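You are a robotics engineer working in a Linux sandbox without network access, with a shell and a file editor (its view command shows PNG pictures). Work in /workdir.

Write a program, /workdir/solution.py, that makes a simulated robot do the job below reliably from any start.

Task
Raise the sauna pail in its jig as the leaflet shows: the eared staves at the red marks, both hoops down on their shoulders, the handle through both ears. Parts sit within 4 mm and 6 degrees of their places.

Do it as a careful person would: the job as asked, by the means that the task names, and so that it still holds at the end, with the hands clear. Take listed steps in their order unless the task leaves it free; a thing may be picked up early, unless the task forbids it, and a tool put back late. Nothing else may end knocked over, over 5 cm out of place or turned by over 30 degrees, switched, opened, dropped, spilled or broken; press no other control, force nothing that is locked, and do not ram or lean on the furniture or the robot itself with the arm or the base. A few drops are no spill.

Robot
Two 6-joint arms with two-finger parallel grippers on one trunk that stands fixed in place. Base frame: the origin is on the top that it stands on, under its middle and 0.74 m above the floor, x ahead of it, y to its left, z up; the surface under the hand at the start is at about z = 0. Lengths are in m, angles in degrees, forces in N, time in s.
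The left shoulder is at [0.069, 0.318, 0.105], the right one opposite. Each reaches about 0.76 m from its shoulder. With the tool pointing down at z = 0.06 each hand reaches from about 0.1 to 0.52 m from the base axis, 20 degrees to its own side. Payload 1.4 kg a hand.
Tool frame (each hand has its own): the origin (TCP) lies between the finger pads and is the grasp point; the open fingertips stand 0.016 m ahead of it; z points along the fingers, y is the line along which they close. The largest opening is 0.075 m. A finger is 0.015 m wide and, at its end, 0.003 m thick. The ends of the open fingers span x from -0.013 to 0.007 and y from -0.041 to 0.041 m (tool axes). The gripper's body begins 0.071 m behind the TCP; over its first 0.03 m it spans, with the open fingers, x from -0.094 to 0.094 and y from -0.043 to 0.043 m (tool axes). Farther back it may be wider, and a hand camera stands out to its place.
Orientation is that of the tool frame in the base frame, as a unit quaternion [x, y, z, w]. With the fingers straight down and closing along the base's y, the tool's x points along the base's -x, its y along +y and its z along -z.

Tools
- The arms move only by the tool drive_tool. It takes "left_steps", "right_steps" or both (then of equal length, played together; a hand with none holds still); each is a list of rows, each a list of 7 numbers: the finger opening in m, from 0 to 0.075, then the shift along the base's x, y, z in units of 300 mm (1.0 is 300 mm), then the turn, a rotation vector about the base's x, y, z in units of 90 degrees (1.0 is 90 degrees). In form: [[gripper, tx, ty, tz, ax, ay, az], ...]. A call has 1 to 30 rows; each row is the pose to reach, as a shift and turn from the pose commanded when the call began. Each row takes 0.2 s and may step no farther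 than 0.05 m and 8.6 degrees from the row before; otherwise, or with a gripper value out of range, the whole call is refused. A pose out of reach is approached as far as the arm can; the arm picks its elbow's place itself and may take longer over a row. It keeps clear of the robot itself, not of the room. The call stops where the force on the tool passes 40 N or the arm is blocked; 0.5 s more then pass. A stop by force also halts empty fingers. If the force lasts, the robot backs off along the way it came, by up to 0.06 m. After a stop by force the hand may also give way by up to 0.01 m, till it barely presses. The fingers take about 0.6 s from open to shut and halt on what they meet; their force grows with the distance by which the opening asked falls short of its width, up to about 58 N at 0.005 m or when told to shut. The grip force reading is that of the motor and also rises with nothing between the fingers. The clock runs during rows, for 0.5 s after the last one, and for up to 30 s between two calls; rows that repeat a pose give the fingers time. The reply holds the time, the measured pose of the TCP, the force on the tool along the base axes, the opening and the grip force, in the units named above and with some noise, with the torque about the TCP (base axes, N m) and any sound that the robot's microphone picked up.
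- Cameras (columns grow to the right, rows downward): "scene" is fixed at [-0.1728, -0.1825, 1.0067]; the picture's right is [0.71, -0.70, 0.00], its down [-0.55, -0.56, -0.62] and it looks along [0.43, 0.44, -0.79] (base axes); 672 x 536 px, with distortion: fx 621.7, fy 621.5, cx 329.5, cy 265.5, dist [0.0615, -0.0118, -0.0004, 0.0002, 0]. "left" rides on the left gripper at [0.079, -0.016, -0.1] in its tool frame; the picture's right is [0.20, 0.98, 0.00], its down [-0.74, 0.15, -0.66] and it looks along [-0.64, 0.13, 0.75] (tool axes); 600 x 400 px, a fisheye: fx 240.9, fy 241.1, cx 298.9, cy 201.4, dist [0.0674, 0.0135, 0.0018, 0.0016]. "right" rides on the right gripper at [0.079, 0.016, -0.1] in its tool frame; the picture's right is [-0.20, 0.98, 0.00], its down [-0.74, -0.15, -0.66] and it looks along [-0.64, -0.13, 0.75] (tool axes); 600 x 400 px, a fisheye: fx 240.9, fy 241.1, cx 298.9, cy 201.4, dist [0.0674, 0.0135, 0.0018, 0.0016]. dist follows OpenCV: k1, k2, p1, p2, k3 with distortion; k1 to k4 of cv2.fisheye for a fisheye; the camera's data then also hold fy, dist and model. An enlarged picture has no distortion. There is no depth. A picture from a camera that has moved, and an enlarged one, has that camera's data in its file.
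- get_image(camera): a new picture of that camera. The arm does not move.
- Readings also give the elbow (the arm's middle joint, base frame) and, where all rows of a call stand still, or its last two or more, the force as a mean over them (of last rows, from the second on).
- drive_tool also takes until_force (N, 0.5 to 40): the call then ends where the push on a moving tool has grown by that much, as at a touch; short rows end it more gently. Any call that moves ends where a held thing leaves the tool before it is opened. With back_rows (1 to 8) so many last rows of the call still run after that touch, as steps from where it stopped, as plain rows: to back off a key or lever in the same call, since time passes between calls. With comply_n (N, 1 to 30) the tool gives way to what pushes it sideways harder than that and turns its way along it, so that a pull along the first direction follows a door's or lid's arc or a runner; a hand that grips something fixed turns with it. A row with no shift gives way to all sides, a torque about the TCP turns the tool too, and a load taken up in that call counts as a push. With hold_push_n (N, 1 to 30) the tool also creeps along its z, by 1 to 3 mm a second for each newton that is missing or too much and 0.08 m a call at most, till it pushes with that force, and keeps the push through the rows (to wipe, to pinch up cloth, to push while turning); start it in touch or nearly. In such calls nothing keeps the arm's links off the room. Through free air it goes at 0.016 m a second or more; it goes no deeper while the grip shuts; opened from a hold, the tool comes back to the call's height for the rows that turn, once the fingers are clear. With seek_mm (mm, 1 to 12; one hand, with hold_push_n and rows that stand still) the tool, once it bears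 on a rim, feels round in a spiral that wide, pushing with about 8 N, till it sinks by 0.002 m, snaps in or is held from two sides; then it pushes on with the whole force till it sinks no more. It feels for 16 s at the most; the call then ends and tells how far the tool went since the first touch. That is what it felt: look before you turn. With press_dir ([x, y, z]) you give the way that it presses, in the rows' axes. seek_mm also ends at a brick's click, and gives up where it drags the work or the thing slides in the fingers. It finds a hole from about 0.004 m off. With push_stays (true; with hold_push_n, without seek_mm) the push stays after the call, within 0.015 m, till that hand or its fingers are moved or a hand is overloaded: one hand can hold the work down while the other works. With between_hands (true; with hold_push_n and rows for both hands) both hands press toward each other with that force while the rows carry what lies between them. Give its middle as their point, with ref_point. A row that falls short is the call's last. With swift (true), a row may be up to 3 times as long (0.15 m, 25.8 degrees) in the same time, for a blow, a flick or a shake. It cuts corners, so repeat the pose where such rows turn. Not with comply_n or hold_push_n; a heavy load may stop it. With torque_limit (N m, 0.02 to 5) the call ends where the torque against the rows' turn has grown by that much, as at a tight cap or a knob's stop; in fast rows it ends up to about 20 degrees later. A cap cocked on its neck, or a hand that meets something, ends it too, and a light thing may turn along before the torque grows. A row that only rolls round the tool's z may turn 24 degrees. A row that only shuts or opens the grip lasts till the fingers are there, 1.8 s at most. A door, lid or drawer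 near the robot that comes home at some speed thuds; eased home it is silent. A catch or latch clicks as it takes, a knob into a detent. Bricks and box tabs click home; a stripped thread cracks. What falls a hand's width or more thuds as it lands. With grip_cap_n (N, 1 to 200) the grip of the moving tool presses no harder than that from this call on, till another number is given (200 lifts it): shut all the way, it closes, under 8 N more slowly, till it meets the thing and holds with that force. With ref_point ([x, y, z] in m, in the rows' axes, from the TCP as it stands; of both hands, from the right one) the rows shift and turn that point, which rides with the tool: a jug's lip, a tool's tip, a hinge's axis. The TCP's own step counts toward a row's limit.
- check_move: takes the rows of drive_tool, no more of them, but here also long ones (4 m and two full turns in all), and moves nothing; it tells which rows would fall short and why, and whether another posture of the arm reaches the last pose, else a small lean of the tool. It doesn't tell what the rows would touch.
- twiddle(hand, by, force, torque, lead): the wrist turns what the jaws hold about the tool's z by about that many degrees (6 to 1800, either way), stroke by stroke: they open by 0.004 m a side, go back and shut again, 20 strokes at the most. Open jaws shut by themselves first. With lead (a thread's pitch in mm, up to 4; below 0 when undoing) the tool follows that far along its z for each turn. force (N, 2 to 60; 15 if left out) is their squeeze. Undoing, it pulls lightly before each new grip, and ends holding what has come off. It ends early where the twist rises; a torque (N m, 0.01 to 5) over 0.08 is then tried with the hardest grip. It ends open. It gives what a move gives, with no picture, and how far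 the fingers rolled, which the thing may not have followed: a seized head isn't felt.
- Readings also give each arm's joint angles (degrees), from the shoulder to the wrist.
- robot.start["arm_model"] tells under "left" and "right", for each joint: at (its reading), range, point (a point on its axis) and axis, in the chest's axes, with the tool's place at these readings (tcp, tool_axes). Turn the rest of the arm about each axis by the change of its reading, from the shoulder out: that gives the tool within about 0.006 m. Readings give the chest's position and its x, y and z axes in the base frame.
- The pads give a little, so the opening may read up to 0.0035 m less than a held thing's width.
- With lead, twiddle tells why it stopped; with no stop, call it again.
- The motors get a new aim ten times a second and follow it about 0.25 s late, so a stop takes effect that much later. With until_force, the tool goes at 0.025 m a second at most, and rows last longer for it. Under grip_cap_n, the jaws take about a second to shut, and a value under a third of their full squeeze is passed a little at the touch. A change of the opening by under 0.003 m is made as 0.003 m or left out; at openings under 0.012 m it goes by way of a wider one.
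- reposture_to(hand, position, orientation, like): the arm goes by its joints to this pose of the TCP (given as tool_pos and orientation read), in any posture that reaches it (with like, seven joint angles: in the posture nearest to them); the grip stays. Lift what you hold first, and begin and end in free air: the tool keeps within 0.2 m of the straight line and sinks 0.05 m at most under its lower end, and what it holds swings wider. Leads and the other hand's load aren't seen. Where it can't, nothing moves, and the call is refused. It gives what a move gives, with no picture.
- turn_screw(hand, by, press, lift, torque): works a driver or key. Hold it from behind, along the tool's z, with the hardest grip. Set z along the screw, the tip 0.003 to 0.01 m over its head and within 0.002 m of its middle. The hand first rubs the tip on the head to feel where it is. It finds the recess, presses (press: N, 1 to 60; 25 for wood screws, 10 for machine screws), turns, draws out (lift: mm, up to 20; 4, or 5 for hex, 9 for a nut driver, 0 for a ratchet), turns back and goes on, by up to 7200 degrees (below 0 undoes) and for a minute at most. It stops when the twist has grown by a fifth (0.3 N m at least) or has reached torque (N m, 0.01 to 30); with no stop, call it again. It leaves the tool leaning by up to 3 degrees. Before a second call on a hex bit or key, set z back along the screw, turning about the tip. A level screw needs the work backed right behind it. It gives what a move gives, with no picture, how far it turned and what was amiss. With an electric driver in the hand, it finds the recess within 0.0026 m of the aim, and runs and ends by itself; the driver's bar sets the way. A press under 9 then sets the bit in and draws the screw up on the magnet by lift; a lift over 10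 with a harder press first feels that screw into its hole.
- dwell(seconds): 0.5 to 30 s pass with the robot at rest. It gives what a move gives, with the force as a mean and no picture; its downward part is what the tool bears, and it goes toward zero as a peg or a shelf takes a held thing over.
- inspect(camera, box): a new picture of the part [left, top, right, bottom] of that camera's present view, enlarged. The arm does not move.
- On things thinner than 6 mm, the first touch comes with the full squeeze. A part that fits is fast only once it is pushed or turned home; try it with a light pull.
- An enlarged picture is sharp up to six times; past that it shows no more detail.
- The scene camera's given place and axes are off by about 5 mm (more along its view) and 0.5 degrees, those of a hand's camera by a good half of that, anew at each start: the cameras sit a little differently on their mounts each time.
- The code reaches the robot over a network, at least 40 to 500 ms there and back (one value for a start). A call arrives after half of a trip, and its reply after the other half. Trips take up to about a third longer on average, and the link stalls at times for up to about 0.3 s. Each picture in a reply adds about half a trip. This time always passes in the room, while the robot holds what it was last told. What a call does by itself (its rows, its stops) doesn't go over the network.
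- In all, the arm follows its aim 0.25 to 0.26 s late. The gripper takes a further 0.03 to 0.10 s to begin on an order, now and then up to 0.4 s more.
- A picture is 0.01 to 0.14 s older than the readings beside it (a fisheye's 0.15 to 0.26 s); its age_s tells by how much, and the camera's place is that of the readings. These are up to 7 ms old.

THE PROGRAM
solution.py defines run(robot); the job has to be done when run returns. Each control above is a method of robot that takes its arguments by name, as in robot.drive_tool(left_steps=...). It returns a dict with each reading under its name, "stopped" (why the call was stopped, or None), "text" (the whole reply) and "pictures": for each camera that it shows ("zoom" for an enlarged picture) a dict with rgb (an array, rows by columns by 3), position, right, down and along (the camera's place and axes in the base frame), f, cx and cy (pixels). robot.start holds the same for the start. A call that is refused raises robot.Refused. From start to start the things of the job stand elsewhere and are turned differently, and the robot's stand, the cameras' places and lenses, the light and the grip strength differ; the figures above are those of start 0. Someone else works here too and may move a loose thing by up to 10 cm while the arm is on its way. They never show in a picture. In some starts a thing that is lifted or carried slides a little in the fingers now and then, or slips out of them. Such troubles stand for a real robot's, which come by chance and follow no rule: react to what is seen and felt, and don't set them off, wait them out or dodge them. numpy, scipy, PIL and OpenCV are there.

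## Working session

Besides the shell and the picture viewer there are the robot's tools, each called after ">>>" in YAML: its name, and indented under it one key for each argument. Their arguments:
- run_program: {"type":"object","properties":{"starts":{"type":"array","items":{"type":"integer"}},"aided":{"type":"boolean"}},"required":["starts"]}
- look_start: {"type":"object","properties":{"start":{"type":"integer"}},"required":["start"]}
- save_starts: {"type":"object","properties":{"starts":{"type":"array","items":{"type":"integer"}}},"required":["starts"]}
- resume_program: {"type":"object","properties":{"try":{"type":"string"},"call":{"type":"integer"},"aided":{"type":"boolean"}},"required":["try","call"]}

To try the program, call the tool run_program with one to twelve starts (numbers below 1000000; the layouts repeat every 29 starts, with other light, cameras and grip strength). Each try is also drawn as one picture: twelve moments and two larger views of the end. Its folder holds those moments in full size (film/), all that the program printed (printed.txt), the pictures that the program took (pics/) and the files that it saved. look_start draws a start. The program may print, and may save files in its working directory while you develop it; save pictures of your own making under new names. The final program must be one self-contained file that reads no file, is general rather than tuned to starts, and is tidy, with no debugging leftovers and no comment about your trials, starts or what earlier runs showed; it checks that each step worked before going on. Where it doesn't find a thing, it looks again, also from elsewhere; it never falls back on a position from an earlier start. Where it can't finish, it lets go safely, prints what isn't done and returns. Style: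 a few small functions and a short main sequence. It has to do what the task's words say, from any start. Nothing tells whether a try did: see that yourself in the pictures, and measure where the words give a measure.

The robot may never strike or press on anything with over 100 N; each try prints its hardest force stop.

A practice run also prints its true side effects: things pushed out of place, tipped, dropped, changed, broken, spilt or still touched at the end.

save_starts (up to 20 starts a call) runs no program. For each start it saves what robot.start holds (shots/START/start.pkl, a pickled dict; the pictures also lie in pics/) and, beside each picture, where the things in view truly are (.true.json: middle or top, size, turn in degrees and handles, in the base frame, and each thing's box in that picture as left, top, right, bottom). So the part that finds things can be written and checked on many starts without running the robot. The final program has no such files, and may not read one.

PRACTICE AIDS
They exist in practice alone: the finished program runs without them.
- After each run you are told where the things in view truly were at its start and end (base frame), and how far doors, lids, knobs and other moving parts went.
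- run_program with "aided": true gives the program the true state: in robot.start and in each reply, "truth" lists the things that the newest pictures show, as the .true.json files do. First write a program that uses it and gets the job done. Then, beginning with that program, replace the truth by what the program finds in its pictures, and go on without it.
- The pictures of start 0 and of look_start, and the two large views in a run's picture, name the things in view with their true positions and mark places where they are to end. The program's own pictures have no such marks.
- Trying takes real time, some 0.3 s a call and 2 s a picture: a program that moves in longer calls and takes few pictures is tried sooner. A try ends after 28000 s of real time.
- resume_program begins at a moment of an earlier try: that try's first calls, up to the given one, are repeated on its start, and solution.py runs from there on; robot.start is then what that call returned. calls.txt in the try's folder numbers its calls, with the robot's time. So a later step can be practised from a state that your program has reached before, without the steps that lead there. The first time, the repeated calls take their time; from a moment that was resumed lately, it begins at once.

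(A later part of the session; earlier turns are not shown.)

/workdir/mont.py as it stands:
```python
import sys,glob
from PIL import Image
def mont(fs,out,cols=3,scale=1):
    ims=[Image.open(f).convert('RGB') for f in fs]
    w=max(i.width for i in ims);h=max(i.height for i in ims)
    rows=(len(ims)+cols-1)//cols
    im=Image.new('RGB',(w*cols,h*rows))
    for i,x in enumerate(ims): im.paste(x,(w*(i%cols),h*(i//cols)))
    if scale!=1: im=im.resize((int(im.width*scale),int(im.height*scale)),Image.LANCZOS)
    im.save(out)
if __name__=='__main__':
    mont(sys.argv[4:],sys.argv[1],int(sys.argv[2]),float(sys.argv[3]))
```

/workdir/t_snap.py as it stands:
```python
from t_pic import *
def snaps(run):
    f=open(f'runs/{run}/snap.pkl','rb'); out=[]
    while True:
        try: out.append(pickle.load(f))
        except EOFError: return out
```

>>> run_program:
  starts: [31,32,34,35,36,37,38,39,40,41,43,51]

```text
start 31: the program ran to its end; ended at 1560 s after 927 calls; force stops 0; side effects: none; picture: runs/035_start31/film.png
truly, at the start (base frame, m): pail bottom middle [0.479, 0.657, 0.025], turned -120.0 degrees; plain stave middle [0.226, 0.52, 0.069], turned -90.0 degrees; plain stave middle [0.278, 0.52, 0.069], turned -90.0 degrees; plain stave middle [0.33, 0.52, 0.069], turned -90.0 degrees; plain stave middle [0.382, 0.52, 0.069], turned -90.0 degrees; eared stave middle [0.434, 0.52, 0.1], turned -90.0 degrees; plain stave middle [0.226, 0.18, 0.069], turned -90.0 degrees; plain stave middle [0.278, 0.18, 0.069], turned -90.0 degrees; plain stave middle [0.33, 0.18, 0.069], turned -90.0 degrees; plain stave middle [0.382, 0.18, 0.069], turned -90.0 degrees; eared stave middle [0.434, 0.18, 0.1], turned -90.0 degrees; broad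 hoop middle [0.27, 0.708, 0.011], turned -96.0 degrees; narrow hoop middle [0.183, 0.006, 0.007], turned -83.0 degrees; pail handle middle [0.44, 0.025, 0.027], turned -90.0 degrees; new leather middle [0.3, -0.365, 0.008], turned -90.0 degrees; new leather middle [0.25, -0.44, 0.008], turned -90.0 degrees
truly, at the end (base frame, m): pail bottom middle [0.3, 0.35, 0.047], turned -126.0 degrees; plain stave middle [0.257, 0.409, 0.075], turned -144.0 degrees; plain stave middle [0.343, 0.409, 0.075], turned 144.0 degrees; plain stave middle [0.23, 0.372, 0.075], turned -108.0 degrees; plain stave middle [0.37, 0.373, 0.075], turned 109.0 degrees; eared stave middle [0.3, 0.424, 0.106], turned 180.0 degrees; plain stave middle [0.23, 0.327, 0.075], turned -72.0 degrees; plain stave middle [0.256, 0.291, 0.075], turned -36.0 degrees; plain stave middle [0.344, 0.291, 0.075], turned 36.0 degrees; plain stave middle [0.371, 0.328, 0.075], turned 72.0 degrees; eared stave middle [0.301, 0.276, 0.106], turned 0.0 degrees; broad hoop middle [0.3, 0.349, 0.055], turned -56.0 degrees; narrow hoop middle [0.3, 0.35, 0.111], turned 92.0 degrees; pail handle middle [0.3, 0.349, 0.179], turned -90.0 degrees; new leather middle [0.3, -0.365, 0.008], turned -90.0 degrees; new leather middle [0.25, -0.44, 0.008], turned -90.0 degrees
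   SLID at call 344 plain stave [ 2.48  0.08 -1.32  0.15  0.82  0.48]
   SLID at call 351 plain stave [-3.16 -0.06  1.77 -0.35 -0.61 -0.24]
   !! 407 stopped in row 6 (left hand): the held thing left the tool; the commanded pose is now the measured one []
   TROUBLE at call 407: the broad hoop slipped out of the fingers
Trouble: the broad hoop slipped out of the fingers
   SLID at call 586 handle [-4.68 -1.59  5.06 -0.29  2.17  1.92]
   TROUBLE at call 673: the way is blocked
Trouble: the way is blocked
   TROUBLE at call 812: the way is blocked
Trouble: the way is blocked
== end: call 927, 4208s cpu 190 0:0 1:1 2:16 3:47 4:89 5:122 6:154 7:186 8:217 9:251 10:283 11:314 12:363 13:396 14:499 15:501 16:570 17:572 18:802

start 32: the program ran to its end; ended at 1048 s after 682 calls; force stops 0; side effects: none; picture: runs/035_start32/film.png
truly, at the start (base frame, m): pail bottom middle [0.434, 0.699, 0.025], turned -89.0 degrees; plain stave middle [0.226, 0.52, 0.069], turned -90.0 degrees; plain stave middle [0.278, 0.52, 0.069], turned -90.0 degrees; plain stave middle [0.33, 0.52, 0.069], turned -90.0 degrees; plain stave middle [0.382, 0.52, 0.069], turned -90.0 degrees; eared stave middle [0.434, 0.519, 0.1], turned -90.0 degrees; plain stave middle [0.226, 0.18, 0.069], turned -90.0 degrees; plain stave middle [0.278, 0.18, 0.069], turned -90.0 degrees; plain stave middle [0.33, 0.18, 0.069], turned -90.0 degrees; plain stave middle [0.382, 0.18, 0.069], turned -90.0 degrees; eared stave middle [0.434, 0.18, 0.1], turned -90.0 degrees; broad hoop middle [0.244, 0.681, 0.011], turned -89.0 degrees; narrow hoop middle [0.207, 0.002, 0.007], turned -117.0 degrees; pail handle middle [0.44, 0.025, 0.027], turned -90.0 degrees; new leather middle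 [0.3, -0.365, 0.008], turned -90.0 degrees; new leather middle [0.25, -0.44, 0.008], turned -90.0 degrees
truly, at the end (base frame, m): pail bottom middle [0.3, 0.35, 0.047], turned -162.0 degrees; plain stave middle [0.257, 0.41, 0.075], turned -144.0 degrees; plain stave middle [0.344, 0.409, 0.075], turned 144.0 degrees; plain stave middle [0.23, 0.373, 0.075], turned -109.0 degrees; plain stave middle [0.37, 0.371, 0.075], turned 108.0 degrees; eared stave middle [0.301, 0.424, 0.106], turned 179.0 degrees; plain stave middle [0.23, 0.327, 0.075], turned -73.0 degrees; plain stave middle [0.256, 0.29, 0.075], turned -36.0 degrees; plain stave middle [0.342, 0.29, 0.075], turned 36.0 degrees; plain stave middle [0.369, 0.326, 0.075], turned 72.0 degrees; eared stave middle [0.3, 0.276, 0.106], turned 0.0 degrees; broad hoop middle [0.3, 0.35, 0.055], turned -109.0 degrees; narrow hoop middle [0.3, 0.35, 0.111], turned -17.0 degrees; pail handle middle [0.3, 0.35, 0.179], turned -91.0 degrees; new leather middle [0.3, -0.365, 0.008], turned -90.0 degrees; new leather middle [0.25, -0.44, 0.008], turned -90.0 degrees
   SLID at call 169 plain stave [-0.6   0.02  0.71  0.16  0.39  0.29]
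   SLID at call 176 plain stave [-0.51  0.08  0.78  0.13  0.36  0.11]
   SLID at call 179 plain stave [ 0.16  0.27 -0.18  0.1  -0.09 -0.16]
   SLID at call 182 plain stave [ 3.32 -0.01  1.3  -0.24 -0.89  0.25]
== end: call 682, 2886s cpu 154 0:0 1:1 2:16 3:43 4:87 5:123 6:152 7:186 8:217 9:250 10:284 11:324 12:363 13:397 14:483 15:485 16:551 17:553 18:655

start 34: the simulator could not run this start; take another

start 35: the program ran to its end; ended at 1132 s after 735 calls; force stops 0; side effects: none; picture: runs/035_start35/film.png
truly, at the start (base frame, m): pail bottom middle [0.486, 0.691, 0.025], turned -78.0 degrees; plain stave middle [0.226, 0.52, 0.069], turned -90.0 degrees; plain stave middle [0.278, 0.52, 0.069], turned -90.0 degrees; plain stave middle [0.33, 0.52, 0.069], turned -90.0 degrees; plain stave middle [0.382, 0.52, 0.069], turned -90.0 degrees; eared stave middle [0.434, 0.52, 0.1], turned -90.0 degrees; plain stave middle [0.226, 0.18, 0.069], turned -90.0 degrees; plain stave middle [0.278, 0.18, 0.069], turned -90.0 degrees; plain stave middle [0.33, 0.18, 0.069], turned -90.0 degrees; plain stave middle [0.382, 0.18, 0.069], turned -90.0 degrees; eared stave middle [0.434, 0.18, 0.1], turned -90.0 degrees; broad hoop middle [0.278, 0.715, 0.011], turned -75.0 degrees; narrow hoop middle [0.179, 0.033, 0.007], turned -99.0 degrees; pail handle middle [0.44, 0.025, 0.027], turned -90.0 degrees; new leather middle [0.3, -0.365, 0.008], turned -90.0 degrees; new leather middle [0.25, -0.44, 0.008], turned -90.0 degrees
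truly, at the end (base frame, m): pail bottom middle [0.3, 0.35, 0.047], turned -126.0 degrees; plain stave middle [0.257, 0.409, 0.075], turned -144.0 degrees; plain stave middle [0.344, 0.409, 0.075], turned 144.0 degrees; plain stave middle [0.23, 0.372, 0.075], turned -108.0 degrees; plain stave middle [0.37, 0.372, 0.075], turned 108.0 degrees; eared stave middle [0.301, 0.424, 0.106], turned 180.0 degrees; plain stave middle [0.23, 0.327, 0.075], turned -72.0 degrees; plain stave middle [0.256, 0.29, 0.075], turned -36.0 degrees; plain stave middle [0.343, 0.29, 0.075], turned 35.0 degrees; plain stave middle [0.37, 0.327, 0.075], turned 73.0 degrees; eared stave middle [0.3, 0.276, 0.106], turned 0.0 degrees; broad hoop middle [0.3, 0.35, 0.055], turned -109.0 degrees; narrow hoop middle [0.3, 0.35, 0.111], turned 1.0 degrees; pail handle middle [0.301, 0.349, 0.179], turned -90.0 degrees; new leather middle [0.3, -0.365, 0.008], turned -90.0 degrees; new leather middle [0.25, -0.44, 0.008], turned -90.0 degrees
   SLID at call 273 plain stave [-0.48 -0.05  2.64 -0.12  0.3   0.05]
Trouble: the narrow hoop is not where it was
   TROUBLE at call 587: the right camera does not find the jig
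Trouble: the right camera does not find the jig
== end: call 735, 3088s cpu 159 0:0 1:1 2:16 3:47 4:84 5:120 6:150 7:184 8:216 9:251 10:285 11:321 12:352 13:386 14:465 15:467 16:553 17:555 18:674

start 36: the simulator could not run this start; take another

start 37: the simulator could not run this start; take another

start 38: the program ran to its end; ended at 1105 s after 661 calls; force stops 0; side effects: none; picture: runs/035_start38/film.png
truly, at the start (base frame, m): pail bottom middle [0.378, 0.733, 0.025], turned -97.0 degrees; plain stave middle [0.226, 0.52, 0.069], turned -90.0 degrees; plain stave middle [0.278, 0.52, 0.069], turned -90.0 degrees; plain stave middle [0.33, 0.52, 0.069], turned -90.0 degrees; plain stave middle [0.382, 0.52, 0.069], turned -90.0 degrees; eared stave middle [0.434, 0.52, 0.1], turned -90.0 degrees; plain stave middle [0.226, 0.18, 0.069], turned -90.0 degrees; plain stave middle [0.278, 0.18, 0.069], turned -90.0 degrees; plain stave middle [0.33, 0.18, 0.069], turned -90.0 degrees; plain stave middle [0.382, 0.18, 0.069], turned -90.0 degrees; eared stave middle [0.434, 0.18, 0.1], turned -90.0 degrees; broad hoop middle [0.185, 0.671, 0.011], turned -79.0 degrees; narrow hoop middle [0.278, 0.021, 0.007], turned -99.0 degrees; pail handle middle [0.44, 0.025, 0.027], turned -90.0 degrees; new leather middle [0.3, -0.365, 0.008], turned -90.0 degrees; new leather middle [0.25, -0.44, 0.008], turned -90.0 degrees
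truly, at the end (base frame, m): pail bottom middle [0.3, 0.35, 0.047], turned -126.0 degrees; plain stave middle [0.259, 0.41, 0.075], turned -144.0 degrees; plain stave middle [0.344, 0.409, 0.075], turned 143.0 degrees; plain stave middle [0.232, 0.373, 0.075], turned -109.0 degrees; plain stave middle [0.37, 0.372, 0.075], turned 108.0 degrees; eared stave middle [0.301, 0.424, 0.106], turned 180.0 degrees; plain stave middle [0.231, 0.326, 0.075], turned -71.0 degrees; plain stave middle [0.257, 0.29, 0.075], turned -35.0 degrees; plain stave middle [0.343, 0.291, 0.075], turned 36.0 degrees; plain stave middle [0.37, 0.327, 0.075], turned 72.0 degrees; eared stave middle [0.3, 0.277, 0.106], turned 0.0 degrees; broad hoop middle [0.3, 0.35, 0.055], turned -37.0 degrees; narrow hoop middle [0.3, 0.351, 0.111], turned -44.0 degrees; pail handle middle [0.432, 0.034, 0.023], turned -66.0 degrees; new leather middle [0.3, -0.365, 0.008], turned -90.0 degrees; new leather middle [0.25, -0.44, 0.008], turned -90.0 degrees
   TROUBLE at call 491: the way is blocked
Trouble: the way is blocked
   TROUBLE at call 581: the way is blocked
Trouble: the way is blocked
   TROUBLE at call 618: the way is blocked
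Trouble: the way is blocked
   TROUBLE at call 630: a pose is out of reach
Trouble: a pose is out of reach
Trouble: the handle is not where it was
   TROUBLE at call 660: the handle was not found
Trouble: the handle was not found
NOT DONE the handle
== end: call 661, 2820s cpu 159 0:0 1:1 2:16 3:48 4:84 5:124 6:156 7:189 8:222 9:256 10:294 11:324 12:353 13:389 14:479 15:481 16:567 17:569

start 39: the simulator could not run this start; take another

start 40: the program ran to its end; ended at 1167 s after 663 calls; force stops 0; side effects: none; picture: runs/035_start40/film.png
truly, at the start (base frame, m): pail bottom middle [0.515, 0.66, 0.025], turned -65.0 degrees; plain stave middle [0.226, 0.52, 0.069], turned -90.0 degrees; plain stave middle [0.278, 0.52, 0.069], turned -90.0 degrees; plain stave middle [0.33, 0.52, 0.069], turned -90.0 degrees; plain stave middle [0.382, 0.52, 0.069], turned -90.0 degrees; eared stave middle [0.434, 0.52, 0.1], turned -90.0 degrees; plain stave middle [0.226, 0.18, 0.069], turned -90.0 degrees; plain stave middle [0.278, 0.18, 0.069], turned -90.0 degrees; plain stave middle [0.33, 0.18, 0.069], turned -90.0 degrees; plain stave middle [0.382, 0.18, 0.069], turned -90.0 degrees; eared stave middle [0.434, 0.18, 0.1], turned -90.0 degrees; broad hoop middle [0.259, 0.689, 0.011], turned -104.0 degrees; narrow hoop middle [0.218, -0.004, 0.007], turned -61.0 degrees; pail handle middle [0.44, 0.025, 0.027], turned -90.0 degrees; new leather middle [0.3, -0.365, 0.008], turned -90.0 degrees; new leather middle [0.25, -0.44, 0.008], turned -90.0 degrees
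truly, at the end (base frame, m): pail bottom middle [0.3, 0.35, 0.047], turned -126.0 degrees; plain stave middle [0.257, 0.409, 0.075], turned -144.0 degrees; plain stave middle [0.344, 0.409, 0.075], turned 145.0 degrees; plain stave middle [0.23, 0.372, 0.075], turned -108.0 degrees; plain stave middle [0.37, 0.373, 0.075], turned 109.0 degrees; eared stave middle [0.3, 0.424, 0.106], turned -180.0 degrees; plain stave middle [0.231, 0.327, 0.075], turned -72.0 degrees; plain stave middle [0.257, 0.29, 0.075], turned -36.0 degrees; plain stave middle [0.344, 0.291, 0.075], turned 37.0 degrees; plain stave middle [0.371, 0.328, 0.075], turned 72.0 degrees; eared stave middle [0.301, 0.276, 0.106], turned 1.0 degrees; broad hoop middle [0.301, 0.35, 0.055], turned -62.0 degrees; narrow hoop middle [0.3, 0.35, 0.111], turned 114.0 degrees; pail handle middle [0.3, 0.349, 0.179], turned -90.0 degrees; new leather middle [0.3, -0.365, 0.008], turned -90.0 degrees; new leather middle [0.25, -0.44, 0.008], turned -90.0 degrees
== end: call 663, 3251s cpu 151 0:0 1:1 2:16 3:44 4:80 5:115 6:156 7:188 8:224 9:256 10:287 11:316 12:347 13:382 14:468 15:470 16:538 17:540 18:634

start 41: the program ran to its end; ended at 1085 s after 742 calls; force stops 0; side effects: none; picture: runs/035_start41/film.png
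truly, at the start (base frame, m): pail bottom middle [0.418, 0.679, 0.025], turned -73.0 degrees; plain stave middle [0.226, 0.52, 0.069], turned -90.0 degrees; plain stave middle [0.278, 0.52, 0.069], turned -90.0 degrees; plain stave middle [0.33, 0.52, 0.069], turned -90.0 degrees; plain stave middle [0.382, 0.52, 0.069], turned -90.0 degrees; eared stave middle [0.434, 0.52, 0.1], turned -90.0 degrees; plain stave middle [0.226, 0.18, 0.069], turned -90.0 degrees; plain stave middle [0.278, 0.18, 0.069], turned -90.0 degrees; plain stave middle [0.33, 0.18, 0.069], turned -90.0 degrees; plain stave middle [0.382, 0.18, 0.069], turned -90.0 degrees; eared stave middle [0.434, 0.18, 0.1], turned -90.0 degrees; broad hoop middle [0.184, 0.689, 0.011], turned -80.0 degrees; narrow hoop middle [0.293, 0.009, 0.007], turned -53.0 degrees; pail handle middle [0.44, 0.025, 0.027], turned -90.0 degrees; new leather middle [0.3, -0.365, 0.008], turned -90.0 degrees; leaflet middle [0.632, 0.312, 0.133], turned -92.0 degrees
truly, at the end (base frame, m): pail bottom middle [0.3, 0.35, 0.047], turned -54.0 degrees; plain stave middle [0.257, 0.409, 0.075], turned -144.0 degrees; plain stave middle [0.343, 0.409, 0.075], turned 144.0 degrees; plain stave middle [0.23, 0.373, 0.075], turned -109.0 degrees; plain stave middle [0.37, 0.373, 0.075], turned 109.0 degrees; eared stave middle [0.3, 0.425, 0.106], turned -180.0 degrees; plain stave middle [0.23, 0.328, 0.075], turned -73.0 degrees; plain stave middle [0.255, 0.291, 0.075], turned -37.0 degrees; plain stave middle [0.344, 0.291, 0.075], turned 36.0 degrees; plain stave middle [0.37, 0.328, 0.075], turned 73.0 degrees; eared stave middle [0.3, 0.276, 0.106], turned 0.0 degrees; broad hoop middle [0.3, 0.35, 0.055],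 turned -39.0 degrees; narrow hoop middle [0.3, 0.35, 0.111], turned -27.0 degrees; pail handle middle [0.301, 0.349, 0.179], turned -90.0 degrees; new leather middle [0.3, -0.365, 0.008], turned -90.0 degrees; new leather middle [0.25, -0.44, 0.008], turned -90.0 degrees
   SLID at call 364 plain stave [ 1.02 -0.21 -1.2  -0.2   0.92  0.23]
   SLID at call 371 plain stave [-0.84  0.13  0.84  0.17 -1.39  0.04]
   TROUBLE at call 592: the fingers are not round the handle
Trouble: the fingers are not round the handle
   SLID at call 620 handle [-3.86  0.2   4.47 -0.    1.64  0.33]
== end: call 742, 3163s cpu 151 0:0 1:1 2:16 3:49 4:82 5:114 6:148 7:182 8:215 9:248 10:287 11:327 12:382 13:414 14:499 15:501 16:571 17:573 18:706

start 43: the program ran to its end; ended at 1183 s after 752 calls; force stops 0; side effects: none; picture: runs/035_start43/film.png
truly, at the start (base frame, m): pail bottom middle [0.466, 0.681, 0.025], turned -72.0 degrees; plain stave middle [0.226, 0.52, 0.069], turned -90.0 degrees; plain stave middle [0.278, 0.52, 0.069], turned -90.0 degrees; plain stave middle [0.33, 0.52, 0.069], turned -90.0 degrees; plain stave middle [0.382, 0.52, 0.069], turned -90.0 degrees; eared stave middle [0.434, 0.52, 0.1], turned -90.0 degrees; plain stave middle [0.226, 0.18, 0.069], turned -90.0 degrees; plain stave middle [0.278, 0.18, 0.069], turned -90.0 degrees; plain stave middle [0.33, 0.18, 0.069], turned -90.0 degrees; plain stave middle [0.382, 0.18, 0.069], turned -90.0 degrees; eared stave middle [0.434, 0.18, 0.1], turned -90.0 degrees; broad hoop middle [0.261, 0.694, 0.011], turned -93.0 degrees; narrow hoop middle [0.213, -0.007, 0.007], turned -106.0 degrees; pail handle middle [0.44, 0.025, 0.027], turned -90.0 degrees; new leather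 middle [0.3, -0.365, 0.008], turned -90.0 degrees; new leather middle [0.25, -0.44, 0.008], turned -90.0 degrees
truly, at the end (base frame, m): pail bottom middle [0.3, 0.35, 0.047], turned -90.0 degrees; plain stave middle [0.258, 0.41, 0.075], turned -145.0 degrees; plain stave middle [0.344, 0.409, 0.075], turned 144.0 degrees; plain stave middle [0.23, 0.373, 0.075], turned -108.0 degrees; plain stave middle [0.37, 0.372, 0.075], turned 108.0 degrees; eared stave middle [0.301, 0.424, 0.106], turned 180.0 degrees; plain stave middle [0.231, 0.326, 0.075], turned -72.0 degrees; plain stave middle [0.258, 0.29, 0.075], turned -36.0 degrees; plain stave middle [0.344, 0.291, 0.075], turned 37.0 degrees; plain stave middle [0.37, 0.327, 0.075], turned 72.0 degrees; eared stave middle [0.301, 0.276, 0.106], turned 1.0 degrees; broad hoop middle [0.301, 0.35, 0.055], turned -96.0 degrees; narrow hoop middle [0.3, 0.35, 0.111], turned -21.0 degrees; pail handle middle [0.302, 0.349, 0.179], turned -90.0 degrees; new leather middle [0.3, -0.365, 0.008], turned -90.0 degrees; new leather middle [0.25, -0.44, 0.008], turned -90.0 degrees
   SLID at call 109 eared stave [ 6.23 -0.11  4.15  0.44 -4.49 -0.51]
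   SLID at call 134 eared stave [ 2.24  0.05  4.35 -0.13  0.72  0.12]
Trouble: the eared stave does not go down
   SLID at call 179 eared stave [-0.21  0.17  0.69  0.01 -0.46  0.06]
== end: call 752, 3304s cpu 165 0:0 1:1 2:16 3:52 4:90 5:203 6:234 7:270 8:302 9:340 10:379 11:410 12:441 13:473 14:555 15:557 16:623 17:625 18:718

start 51: the program ran to its end; ended at 1123 s after 742 calls; force stops 0; side effects: none; picture: runs/035_start51/film.png
truly, at the start (base frame, m): pail bottom middle [0.46, 0.689, 0.025], turned -68.0 degrees; plain stave middle [0.226, 0.52, 0.069], turned -90.0 degrees; plain stave middle [0.278, 0.52, 0.069], turned -90.0 degrees; plain stave middle [0.33, 0.52, 0.069], turned -90.0 degrees; plain stave middle [0.382, 0.52, 0.069], turned -90.0 degrees; eared stave middle [0.434, 0.52, 0.1], turned -90.0 degrees; plain stave middle [0.226, 0.18, 0.069], turned -90.0 degrees; plain stave middle [0.278, 0.18, 0.069], turned -90.0 degrees; plain stave middle [0.33, 0.18, 0.069], turned -90.0 degrees; plain stave middle [0.382, 0.18, 0.069], turned -90.0 degrees; eared stave middle [0.434, 0.18, 0.1], turned -90.0 degrees; broad hoop middle [0.223, 0.709, 0.011], turned -91.0 degrees; narrow hoop middle [0.284, 0.026, 0.007], turned -98.0 degrees; pail handle middle [0.44, 0.025, 0.027], turned -90.0 degrees; new leather middle [0.3, -0.365, 0.008], turned -90.0 degrees; new leather middle [0.25, -0.44, 0.008], turned -90.0 degrees
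truly, at the end (base frame, m): pail bottom middle [0.3, 0.35, 0.047], turned -126.0 degrees; plain stave middle [0.257, 0.409, 0.075], turned -144.0 degrees; plain stave middle [0.343, 0.409, 0.075], turned 144.0 degrees; plain stave middle [0.23, 0.372, 0.075], turned -108.0 degrees; plain stave middle [0.37, 0.372, 0.075], turned 108.0 degrees; eared stave middle [0.3, 0.425, 0.106], turned -180.0 degrees; plain stave middle [0.23, 0.326, 0.075], turned -71.0 degrees; plain stave middle [0.257, 0.29, 0.075], turned -36.0 degrees; plain stave middle [0.343, 0.29, 0.075], turned 36.0 degrees; plain stave middle [0.37, 0.327, 0.075], turned 72.0 degrees; eared stave middle [0.3, 0.276, 0.106], turned 1.0 degrees; broad hoop middle [0.3, 0.35, 0.055], turned -68.0 degrees; narrow hoop middle [0.3, 0.35, 0.111], turned -72.0 degrees; pail handle middle [0.3, 0.349, 0.179], turned -91.0 degrees; new leather middle [0.3, -0.365, 0.008], turned -90.0 degrees; new leather middle [0.25, -0.44, 0.008], turned -90.0 degrees
   SLID at call 177 plain stave [-1.37  0.41  1.81 -0.35  0.92 -0.11]
   SLID at call 206 plain stave [ 0.59  0.13  3.9   0.09 -0.18  0.07]
   SLID at call 211 plain stave [-2.13  0.16 -1.74  0.15  0.69  0.18]
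   SLID at call 219 plain stave [ 0.91 -0.03 -0.53  0.56  1.31 -0.3 ]
   SLID at call 221 plain stave [ 0.05  0.03  0.02  0.11 -0.18 -0.1 ]
   SLID at call 229 plain stave [-0.55  0.1   0.96 -0.08 -0.19  0.03]
   SLID at call 232 plain stave [ 2.01 -0.21 -2.02 -0.52 -1.64 -0.18]
   SLID at call 283 plain stave [ 2.39  0.05  1.65 -0.01  0.38  0.19]
   SLID at call 287 plain stave [-2.59 -0.04  7.95 -0.75  0.38 -0.01]
   TROUBLE at call 414: the fingers are not round the broad hoop
   TROUBLE at call 420: the way is blocked
Trouble: the way is blocked
   !! 437 stopped in row 30 (left hand): the held thing left the tool; the commanded pose is now the measured one []
   TROUBLE at call 437: the arm was stopped: stopped in row 30 (left hand): the held thing left the tool; the commanded pose is now the measured one
Trouble: the arm was stopped: stopped in row 30 (left hand): the held thing left the tool; the commanded pose is now the measured one
   SLID at call 614 handle [-5.43 -0.07  6.54  0.1   4.36  1.39]
== end: call 742, 3202s cpu 179 0:0 1:1 2:16 3:46 4:88 5:125 6:157 7:189 8:236 9:271 10:307 11:338 12:367 13:403 14:525 15:527 16:594 17:596 18:711
```

```bash
cd /workdir && awk '/^== 17/,0' runs/035_start38/log.txt | cut -c1-170 | head -150
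```

```text
== 17 the handle: call 569, 2446s
   route 1 rows 0.0s
   [571] jig 0.86 n746 [-0.2  -0.28  0.29 -0.14 -0.01 -0.08]
   [571] eared stave 0.66 n161 [-0.23  0.46  0.08 -0.54 -0.67 -0.35]
   [571] eared stave 0.69 n159 [-0.59  0.2   0.1  -0.74  1.09 -0.28]
   [571] eared stave 0.74 n158 [-0.85  0.13  0.12 -0.91  2.76 -0.29]
   [571] eared stave 0.45 n118 [ 0.26  0.21 -0.04 -0.65  1.24  0.18]
   [571] eared stave 0.54 n108 [-0.07 -1.52  0.03 -0.    0.92  0.13]
   [571] eared stave 0.50 n109 [ 0.05 -1.59  0.11 -0.1   2.41  0.26]
   [571] eared stave 0.39 n127 [ 0.15 -1.64  0.19 -0.26  3.74  0.03]
   [571] eared stave 0.29 n136 [ 0.34 -1.04  0.24 -0.32  4.71  0.01]
   route 57 rows 0.2s
   [575] handle 0.61 n115 [-0.54 -0.68 -1.78 -0.11  0.   -0.42]
   TROUBLE at call 581: the way is blocked
   route 57 rows 0.3s
   [592] jig 0.83 n745 [ 0.03  0.15 -0.11  0.06 -0.03  0.02]
   [592] eared stave 0.72 n160 [-0.26  0.56  0.08 -0.4  -0.51 -0.16]
   [592] eared stave 0.68 n155 [-0.58  0.35  0.12 -0.62  1.18 -0.17]
   [592] eared stave 0.68 n151 [-0.76  0.13  0.14 -0.88  2.77 -0.23]
   [592] eared stave 0.44 n111 [ 0.32  0.1   0.   -0.8   1.25 -0.03]
   [592] eared stave 0.46 n108 [-0.07 -1.35  0.02  0.04  0.88  0.25]
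   [592] eared stave 0.40 n119 [-0.03 -1.53  0.1  -0.21  2.17  0.04]
   [592] eared stave 0.29 n135 [ 0.25 -0.67  0.2  -0.1   3.35  0.07]
   [592] eared stave 0.26 n135 [ 0.43 -0.26  0.25 -0.2   4.44  0.17]
   route 56 rows 0.1s
   [596] handle 0.78 n116 [ 4.31 -1.23 -1.08 -0.09 -0.    3.41]
   settle 3.36 in 14
   [613] handle 0.35 n114 [-6.43 -6.04  1.47  0.04  0.    1.88]
   TROUBLE at call 618: the way is blocked
   route 58 rows 0.2s
   [622] jig 0.84 n750 [-0.03 -0.07 -0.07 -0.02  0.04 -0.02]
   [622] eared stave 0.77 n144 [-0.22  0.59  0.1  -0.43 -0.64 -0.21]
   [622] eared stave 0.74 n144 [-0.57  0.49  0.13 -0.6   1.09 -0.27]
   [622] eared stave 0.76 n143 [-0.82  0.2   0.15 -0.81  2.79 -0.28]
   [622] eared stave 0.46 n107 [ 0.06 -0.34 -0.   -0.59  1.62  0.12]
   [622] eared stave 0.45 n131 [-0.04 -1.01  0.01  0.1   0.82  0.18]
   [622] eared stave 0.31 n131 [-0.01 -1.26  0.1  -0.16  2.14 -0.19]
   [622] eared stave 0.28 n131 [ 0.24 -0.27  0.16 -0.16  3.03  0.13]
   [622] eared stave 0.29 n132 [ 0.46  0.29  0.24 -0.22  4.08  0.24]
   route 33 rows 0.1s
   [625] handle 0.69 n260 [-0.87  4.76 -0.42 -0.06 -0.    2.74]
   [625] handle 0.37 n260 [-0.15 -3.34  0.17  0.01 -0.    0.15]
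   [625] handle 0.36 n165 [-3.27 -4.38  0.29  0.01  0.   -1.76]
   route 41 rows 0.2s
   [629] handle 0.81 n112 [ 4.35  2.57  1.53 -0.05 -0.    4.66]
   TROUBLE at call 630: a pose is out of reach
   route 63 rows 0.2s
   [636] jig 0.82 n748 [ 0.05  0.05  0.19  0.02 -0.11 -0.02]
   [636] eared stave 0.75 n147 [-0.04  0.66  0.11 -0.5  -0.81 -0.24]
   [636] eared stave 0.77 n144 [-0.38  0.35  0.14 -0.73  0.93 -0.27]
   [636] eared stave 0.74 n143 [-0.63  0.25  0.15 -0.87  2.62 -0.24]
   [636] eared stave 0.43 n107 [ 0.28  0.07 -0.03 -0.42  1.27  0.56]
   [636] eared stave 0.45 n132 [-0.06 -0.91  0.04  0.06  0.67 -0.29]
   [636] eared stave 0.43 n132 [ 0.08 -0.92  0.14 -0.03  2.07 -0.23]
   [636] eared stave 0.39 n132 [ 0.29 -0.3   0.2  -0.04  3.22 -0.2 ]
   [636] eared stave 0.32 n133 [ 0.44  0.06  0.25 -0.17  4.22  0.09]
   route 63 rows 0.2s
   [641] handle 0.25 n114 [ 7.75 -0.96  1.04 -0.17 -0.    8.45]
   route 64 rows 0.3s
   [646] jig 0.84 n748 [-0.05 -0.04 -0.04 -0.01  0.01 -0.01]
   [646] eared stave 0.72 n136 [-0.22  0.42  0.11 -0.38 -0.57  0.11]
   [646] eared stave 0.73 n144 [-0.47  0.35  0.13 -0.58  1.08 -0.1 ]
   [646] eared stave 0.74 n143 [-0.58  0.14  0.14 -0.92  2.56 -0.19]
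   [646] eared stave 0.48 n107 [ 0.41  0.27 -0.03 -0.7   0.92  0.57]
   [646] eared stave 0.37 n133 [-0.03 -0.96  0.07  0.07  0.81 -0.24]
   [646] eared stave 0.35 n133 [ 0.13 -0.68  0.16  0.03  2.17 -0.15]
   [646] eared stave 0.33 n132 [0.36 0.05 0.22 0.04 3.28 0.04]
   [646] eared stave 0.29 n134 [ 0.46  0.58  0.2  -0.31  3.71  0.51]
   route 32 rows 0.2s
   [649] handle 0.27 n260 [-0.45  2.99 -0.23 -0.06  0.   -0.47]
   [649] handle 0.34 n262 [-1.42  0.62 -0.26 -0.04 -0.   -0.8 ]
   [649] handle 0.33 n261 [ 3.96  8.55 -0.34 -0.11  0.   -3.05]
   route 7 rows 0.0s
   [651] jig 0.98 n98 [-0.05  0.43  0.09  0.08 -0.02  0.12]
   [651] handle 0.33 n243 [ 1.14 -0.51 -0.16  0.01 -0.    0.67]
   [651] handle 0.32 n238 [-6.12  0.75  0.83 -0.03  0.   -3.28]
   [651] handle 0.26 n235 [ 3.73  0.95  0.24 -0.04 -0.    1.46]
   route 14 rows 0.1s
   [653] jig 0.93 n414 [-0.19 -0.05  0.04 -0.03  0.01 -0.01]
   [653] handle 0.37 n237 [-1.85 -0.03 -0.18 -0.01  0.   -0.12]
   [653] handle 0.37 n251 [ 3.61  2.08  0.29 -0.07 -0.    1.79]
   [653] handle 0.26 n263 [ 4.74 -2.22  0.71 -0.01  0.    0.  ]
   route 53 rows 0.3s
   [656] jig 0.97 n87 [ 0.2  -0.58  0.2  -0.03 -0.03 -0.06]
   route 12 rows 0.1s
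   [658] jig 0.90 n134 [ 0.04  0.25 -0.27  0.02  0.09  0.06]
   route 7 rows 0.0s
   [660] jig 0.88 n128 [ 0.32 -0.9   0.55 -0.01 -0.17 -0.03]
   TROUBLE at call 660: the handle was not found
NOT DONE the handle
== end: call 661, 2820s cpu 159 0:0 1:1 2:16 3:48 4:84 5:124 6:156 7:189 8:222 9:256 10:294 11:324 12:353 13:389 14:479 15:481 16:567 17:569
```

```bash
cd /workdir && cat t_sv.py t_sv2.py t_hp.py ov.sh
```

```text
from t_pic import *
run=sys.argv[1]; lo,hi=map(int,sys.argv[2:4])
sv=pickle.load(open(f'runs/{run}/servo.pkl','rb')); a=load(f'runs/{run}/ck09.pkl').arm
print(a.limits)
for e in sv:
    if lo<=e['n']<=hi and len(e['path'])>3:
        print(e['n'],len(e['path']),'q0',e['q0'],'move',e['path'][-1]-e['q0'],'lag',e['path'][-1]-e['q'],'aim-m',e['aims'][-1]-e['m'],'F',e['force'])
from t_pic import *
run=sys.argv[1]; ck,lo,hi=map(int,sys.argv[2:5])
sv=pickle.load(open(f'runs/{run}/servo.pkl','rb')); c=load(f'runs/{run}/ck{ck:02d}.pkl'); a=c.arm
for e in sv:
    if lo<=e['n']<=hi:
        print(e['n'],len(e['path']),'to',e['path'][-1],'lag',e['path'][-1]-e['q'],offset(a.pose(e['path'][-1]),a.pose(e['q'])),'F',e['force'],round(c.clearance(e['path'][-1],[(make_hand(38),np.eye(4))],30,[c.bottom]),1))
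print(a.pose(e['path'][-1]))
from t_snap import *
run=sys.argv[1]; ck=int(sys.argv[2]); lo,hi=map(int,sys.argv[3:5])
sv=pickle.load(open(f'runs/{run}/servo.pkl','rb')); c=load(f'runs/{run}/ck{ck:02d}.pkl'); a=c.arm
sn=[e for e in snaps(run) if e['held'] and e['n']<=lo+3 and e['fisheye']][-1]
held=sn['r'][1]; true=inv(sn['world'])@sn['tool']
q=[e for e in sv if e['n']<sn['n']][-1]['q']; fix=true@inv(a.pose(q))
for e in sv:
    if lo<=e['n']<=hi:
        f=lambda q:(lambda P:np.r_[P[:3,3],np.degrees([-P[1,2],P[0,2]])])(fix@a.pose(q)@held)
        print(e['n'],'aim',f(e['path'][-1]),'got',f(e['q']),'F',e['force'])
#!/bin/bash
# usage: ov.sh run cols scale n1 n2 ...
r=$(ls -d /workdir/runs/$1*|head -1); c=$2; s=$3; shift 3; f=""
for n in "$@"; do f="$f $r/ov/$(printf %04d $((10#$n))).jpg"; done
python3 /workdir/mont.py /workdir/v/a.png $c $s $f
```

```bash
cd /workdir && ./ov.sh 035_start38 2 0.8 575 596 613 629; python3 t_sv2.py 035_start38 17 572 632 | cut -c1-220
```

```text
574 57 to [ 53.14  51.65  51.08  59.09 113.68 -37.41] lag [-0.03  0.21 -0.61  0.53  0.25 -0.26] [ 0.81  0.61  1.34  0.38 -0.1  -0.11] F [-3.2  5.3 -1.2] 2.1
576 1 to [ 53.2   51.32  52.1   58.19 113.5  -37.75] lag [ 0.03  0.01 -0.03  1.01  0.07  0.1 ] [-2.32  2.84 -0.54  0.77  0.54  0.09] F [ 2.2 -4.4  1.1] 2.1
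577 6 to [ 53.23  51.83  57.99  51.79 113.51 -37.72] lag [ 0.06 -0.16  0.08  0.73  0.09  0.06] [-2.    1.99  0.63  0.53  0.32  0.02] F [0.3 0.2 1.4] 1.1
578 1 to [ 53.17  51.99  57.61  52.13 113.35 -37.68] lag [ 0.    0.02 -0.22  0.54 -0.09 -0.03] [-0.8   0.69  0.47  0.23  0.27 -0.05] F [-0.7  1.3 -0.6] 1.1
579 1 to [ 53.17  51.97  57.65  52.09 113.35 -37.65] lag [0.   0.01 0.25 0.03 0.27 0.  ] [-0.24  1.42 -0.93  0.37 -0.03  0.09] F [-2.6  2.7 -1.2] 1.1
580 1 to [ 53.17  51.96  57.67  52.06 113.35 -37.65] lag [ 0.    0.03 -0.45  0.01  0.23 -0.  ] [ 1.45 -1.03  2.34 -0.19 -0.42  0.07] F [ 1.7 -2.7  0.2] 1.1
581 1 to [ 53.17  51.93  57.71  52.05 113.34 -37.65] lag [ 0.   -0.01  0.86  0.08 -0.09  0.  ] [-2.44  2.92 -4.43  0.68  0.62 -0.02] F [ 1.  -1.   0.3] 1.2
582 1 to [ 53.17  51.81  56.26  52.68 113.43 -37.68] lag [ 0.03 -0.07 -0.05  0.11  0.05  0.1 ] [-0.27 -0.02  0.8  -0.03 -0.04  0.07] F [ 0.7 -1.2 -1.8] 4.3
583 1 to [ 53.17  51.69  55.64  53.4  113.43 -37.71] lag [ 0.02 -0.1  -0.36  0.43 -0.01  0.08] [-0.28 -0.16  2.31 -0.06 -0.    0.04] F [ 0.3  0.3 -1.5] 4.3
584 1 to [ 53.17  51.58  54.99  54.13 113.43 -37.73] lag [ 0.01  0.   -0.41  0.45 -0.01 -0.02] [-0.12 -0.03  1.7   0.04  0.04 -0.03] F [ 0.9  0.2 -1.4] 2.1
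585 1 to [ 53.17  51.49  54.32  54.87 113.43 -37.76] lag [ 0.01 -0.1   0.12 -0.3   0.09  0.02] [ 0.54 -0.51  0.6  -0.18 -0.24  0.04] F [ 0.1  0.1 -2.3] 1.0
586 1 to [ 53.17  51.41  53.62  55.63 113.43 -37.79] lag [ 0.01 -0.02  0.2  -0.45  0.05 -0.01] [ 0.59 -0.7  -0.45 -0.18 -0.2  -0.  ] F [-0.9  1.  -1.8] -0.4
587 1 to [ 53.17  51.35  52.89  56.4  113.43 -37.82] lag [ 0.01 -0.04  0.39 -0.27  0.04  0.23] [-0.4   0.37 -1.49 -0.03  0.02  0.2 ] F [ 0.8 -0.9 -1.3] -0.1
588 1 to [ 53.17  51.31  52.13  57.18 113.43 -37.85] lag [ 0.01 -0.02  0.8  -0.31 -0.1  -0.  ] [-1.25  1.15 -3.88  0.31  0.36 -0.04] F [-0.1  1.3 -1.2] 1.1
591 57 to [ 12.   -30.67 113.94  59.12  80.86  52.18] lag [-0.16  0.21  0.1   0.42 -0.31 -0.06] [-1.28  0.13 -2.14 -0.05  0.75 -0.08] F [ 0.7 -0.3  1.3] 30.0
595 56 to [ 53.22  51.32  52.12  58.17 113.45 -37.71] lag [-0.17 -0.35  0.1   0.29  0.13 -0.36] [ 0.79  2.27  2.67  0.28 -0.07 -0.1 ] F [-2.9  4.5 -0.5] 2.3
597 2 to [ 53.02  55.19  45.09  62.6  114.43 -34.37] lag [ 0.43  0.59 -1.13  1.15  0.09  0.09] [-3.1  -2.1  -0.11  0.49  0.3  -0.32] F [-4.3  5.6 -0.9] 0.0
598 6 to [ 53.06  55.23  51.84  55.83 114.44 -34.33] lag [ 0.17  0.25 -0.58  1.26 -0.38  0.02] [-3.33  0.27 -0.62  0.51  0.84 -0.27] F [ 0.4 -0.1  2.4] -0.2
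599 1 to [ 53.1   54.98  52.42  55.32 114.59 -34.34] lag [ 0.21  0.04  0.05  0.7  -0.18  0.07] [-3.35  0.49 -1.26  0.48  0.6  -0.2 ] F [ 0.3  1.8 -0.5] -0.4
600 1 to [ 53.05  54.94  52.38  55.4  114.4  -34.41] lag [ 0.14  0.03 -0.04  0.77 -0.36 -0.07] [-3.1   0.58 -1.06  0.43  0.74 -0.31] F [1.8 1.1 0.3] -0.2
601 1 to [ 53.05  54.91  52.42  55.38 114.36 -34.42] lag [ 0.11  0.    0.02  0.63 -0.35  0.53] [-3.05  0.55 -1.26  0.05  0.65  0.24] F [ 1.4  1.1 -0.3] -0.1
602 1 to [ 52.94  54.91  52.39  55.38 114.11 -34.47] lag [ 0.   -0.03  0.11  0.53 -0.47  0.42] [-2.48  0.99 -1.48  0.    0.71  0.22] F [0.5 0.6 0.1] -0.3
603 1 to [ 52.94  54.94  52.28  55.5  114.08 -34.45] lag [ 0.    0.04 -0.03  0.64 -0.4   0.3 ] [-2.24  1.08 -1.29  0.13  0.68  0.14] F [ 1.7 -0.1  1. ] -0.2
604 1 to [ 52.94  54.9   52.31  55.49 114.05 -34.45] lag [ 0.    0.   -0.    0.63 -0.43  0.2 ] [-2.25  1.05 -1.12  0.15  0.7   0.04] F [ 1.2 -1.4 -0.1] 0.0
605 1 to [ 52.94  54.9   52.32  55.49 114.04 -34.45] lag [ 0.   -0.02 -0.    0.64 -0.42  0.1 ] [-2.17  1.07 -0.87  0.2   0.68 -0.04] F [ 1.2 -0.7  0. ] 0.0
606 1 to [ 52.94  54.91  52.32  55.47 114.07 -34.45] lag [ 0.    0.    0.    0.62 -0.39  0.09] [-2.1   1.09 -1.    0.22  0.67 -0.04] F [ 2.1 -0.5 -0.8] -0.1
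607 1 to [ 52.94  54.91  52.32  55.47 114.07 -34.45] lag [ 0.   -0.04  0.51  0.01 -0.21 -0.31] [-1.35  1.24 -2.41  0.41  0.45 -0.33] F [-0.4  2.2 -1.3] -0.1
608 1 to [ 52.94  54.95  52.28  55.47 114.1  -34.44] lag [ 0.   -0.01  0.48  0.01 -0.23 -0.23] [-1.37  1.12 -2.51  0.36  0.46 -0.27] F [0.7 0.7 0.6] -0.2
609 1 to [ 53.03  54.97  52.31  55.46 114.32 -34.43] lag [ 0.09  0.06  0.41  0.01 -0.    0.03] [-1.67  0.78 -2.61  0.37  0.29 -0.07] F [ 3.1 -1.1  0.9] -0.2
610 1 to [ 52.94  54.91  52.34  55.45 114.07 -34.45] lag [ 0.   -0.02  0.44  0.01 -0.18 -0.  ] [-1.36  1.07 -2.33  0.24  0.4  -0.05] F [ 2.  -2.1  1.6] -0.2
611 1 to [ 52.94  54.92  52.33  55.44 114.09 -34.45] lag [ 0.   -0.01 -0.11  0.68 -0.16 -0.  ] [-1.54  1.38 -0.05  0.36  0.46 -0.05] F [1.7 0.1 0.4] -0.2
612 1 to [ 53.07  54.93  52.43  55.34 114.44 -34.45] lag [ 0.05  0.03  0.    0.5  -0.68 -0.  ] [-2.59 -0.12 -1.65  0.04  0.83 -0.26] F [2.2 0.5 0.3] -0.2
614 1 to [ 52.96  54.8   51.77  55.61 115.02 -34.45] lag [ 0.03 -0.1   1.35 -1.26  0.54 -0.06] [ 0.47  1.16 -4.2   0.33 -0.41  0.08] F [ 0.3  0.1 -1.2] 3.1
615 1 to [ 52.91  54.71  51.08  56.4  114.92 -34.45] lag [-0.02 -0.12  0.09  0.08  0.29  0.01] [ 0.27  1.05  1.03  0.2  -0.19  0.12] F [ 3.8 -5.7  0.6] 1.7
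616 1 to [ 52.85  54.65  50.36  57.2  114.82 -34.45] lag [ 0.11  0.26 -0.24 -0.37  0.08  0.  ] [ 0.68 -2.18 -0.75 -0.23 -0.28 -0.08] F [ 0.8 -2.1 -1.6] 1.7
617 1 to [ 52.8   54.6   49.61  58.02 114.73 -34.45] lag [-0.51  0.27 -1.07  0.2  -0.01 -0.13] [ 5.06  1.04  2.88 -0.42 -0.35  0.39] F [0.5 0.2 0.1] -0.2
618 1 to [ 52.75  54.57  48.82  58.85 114.63 -34.45] lag [-0.19  0.16 -1.59  0.69  0.26  0.  ] [ 3.5  -0.81  6.48 -0.43 -0.63  0.26] F [-2.9  4.6 -1.5] -1.8
621 58 to [ 12.02 -30.66 113.93  59.12  80.82  52.23] lag [-0.35  0.25 -0.22 -0.22 -0.03 -0.62] [ 2.09  1.26  0.64  0.29 -0.36 -0.16] F [ 1.3 -0.8  2. ] 30.0
624 33 to [ 48.39  -3.48  82.6   74.28  93.57 -49.72] lag [-0.07 -0.47  0.58 -0.48 -0.06 -0.28] [ 0.    0.53  0.02 -0.21 -0.29 -0.2 ] F [-1.3  1.9 -2.3] 30.0
628 41 to [ 52.98  62.14  31.94  66.81 119.76 -19.14] lag [-0.04  0.91 -1.63  1.47  0.14  0.01] [-0.29  1.54 -0.74  0.66  0.34  0.1 ] F [-2.2  3.7  0. ] 5.5
630 3 to [ 52.5   60.92  34.06  65.09 120.98 -14.58] lag [ 0.23  0.25 -1.94  0.9   0.14 -0.13] [ 0.29 -3.28  7.12 -0.46 -0.58 -0.29] F [ 3.2 -4.9 -0.2] 5.6
631 1 to [ 52.27  60.67  36.    64.19 120.84 -14.45] lag [ 0.   -0.06 -0.04  0.    0.01 -0.  ] [ 0.11 -0.12  0.78 -0.07 -0.07 -0.  ] F [ 0.4 -0.5  1.2] 1.4
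[[  -0.73   -0.67    0.16 -120.64]
 [  -0.55    0.71    0.44  320.39]
 [  -0.41    0.23   -0.88  249.62]
 [   0.      0.      0.      1.  ]]
```

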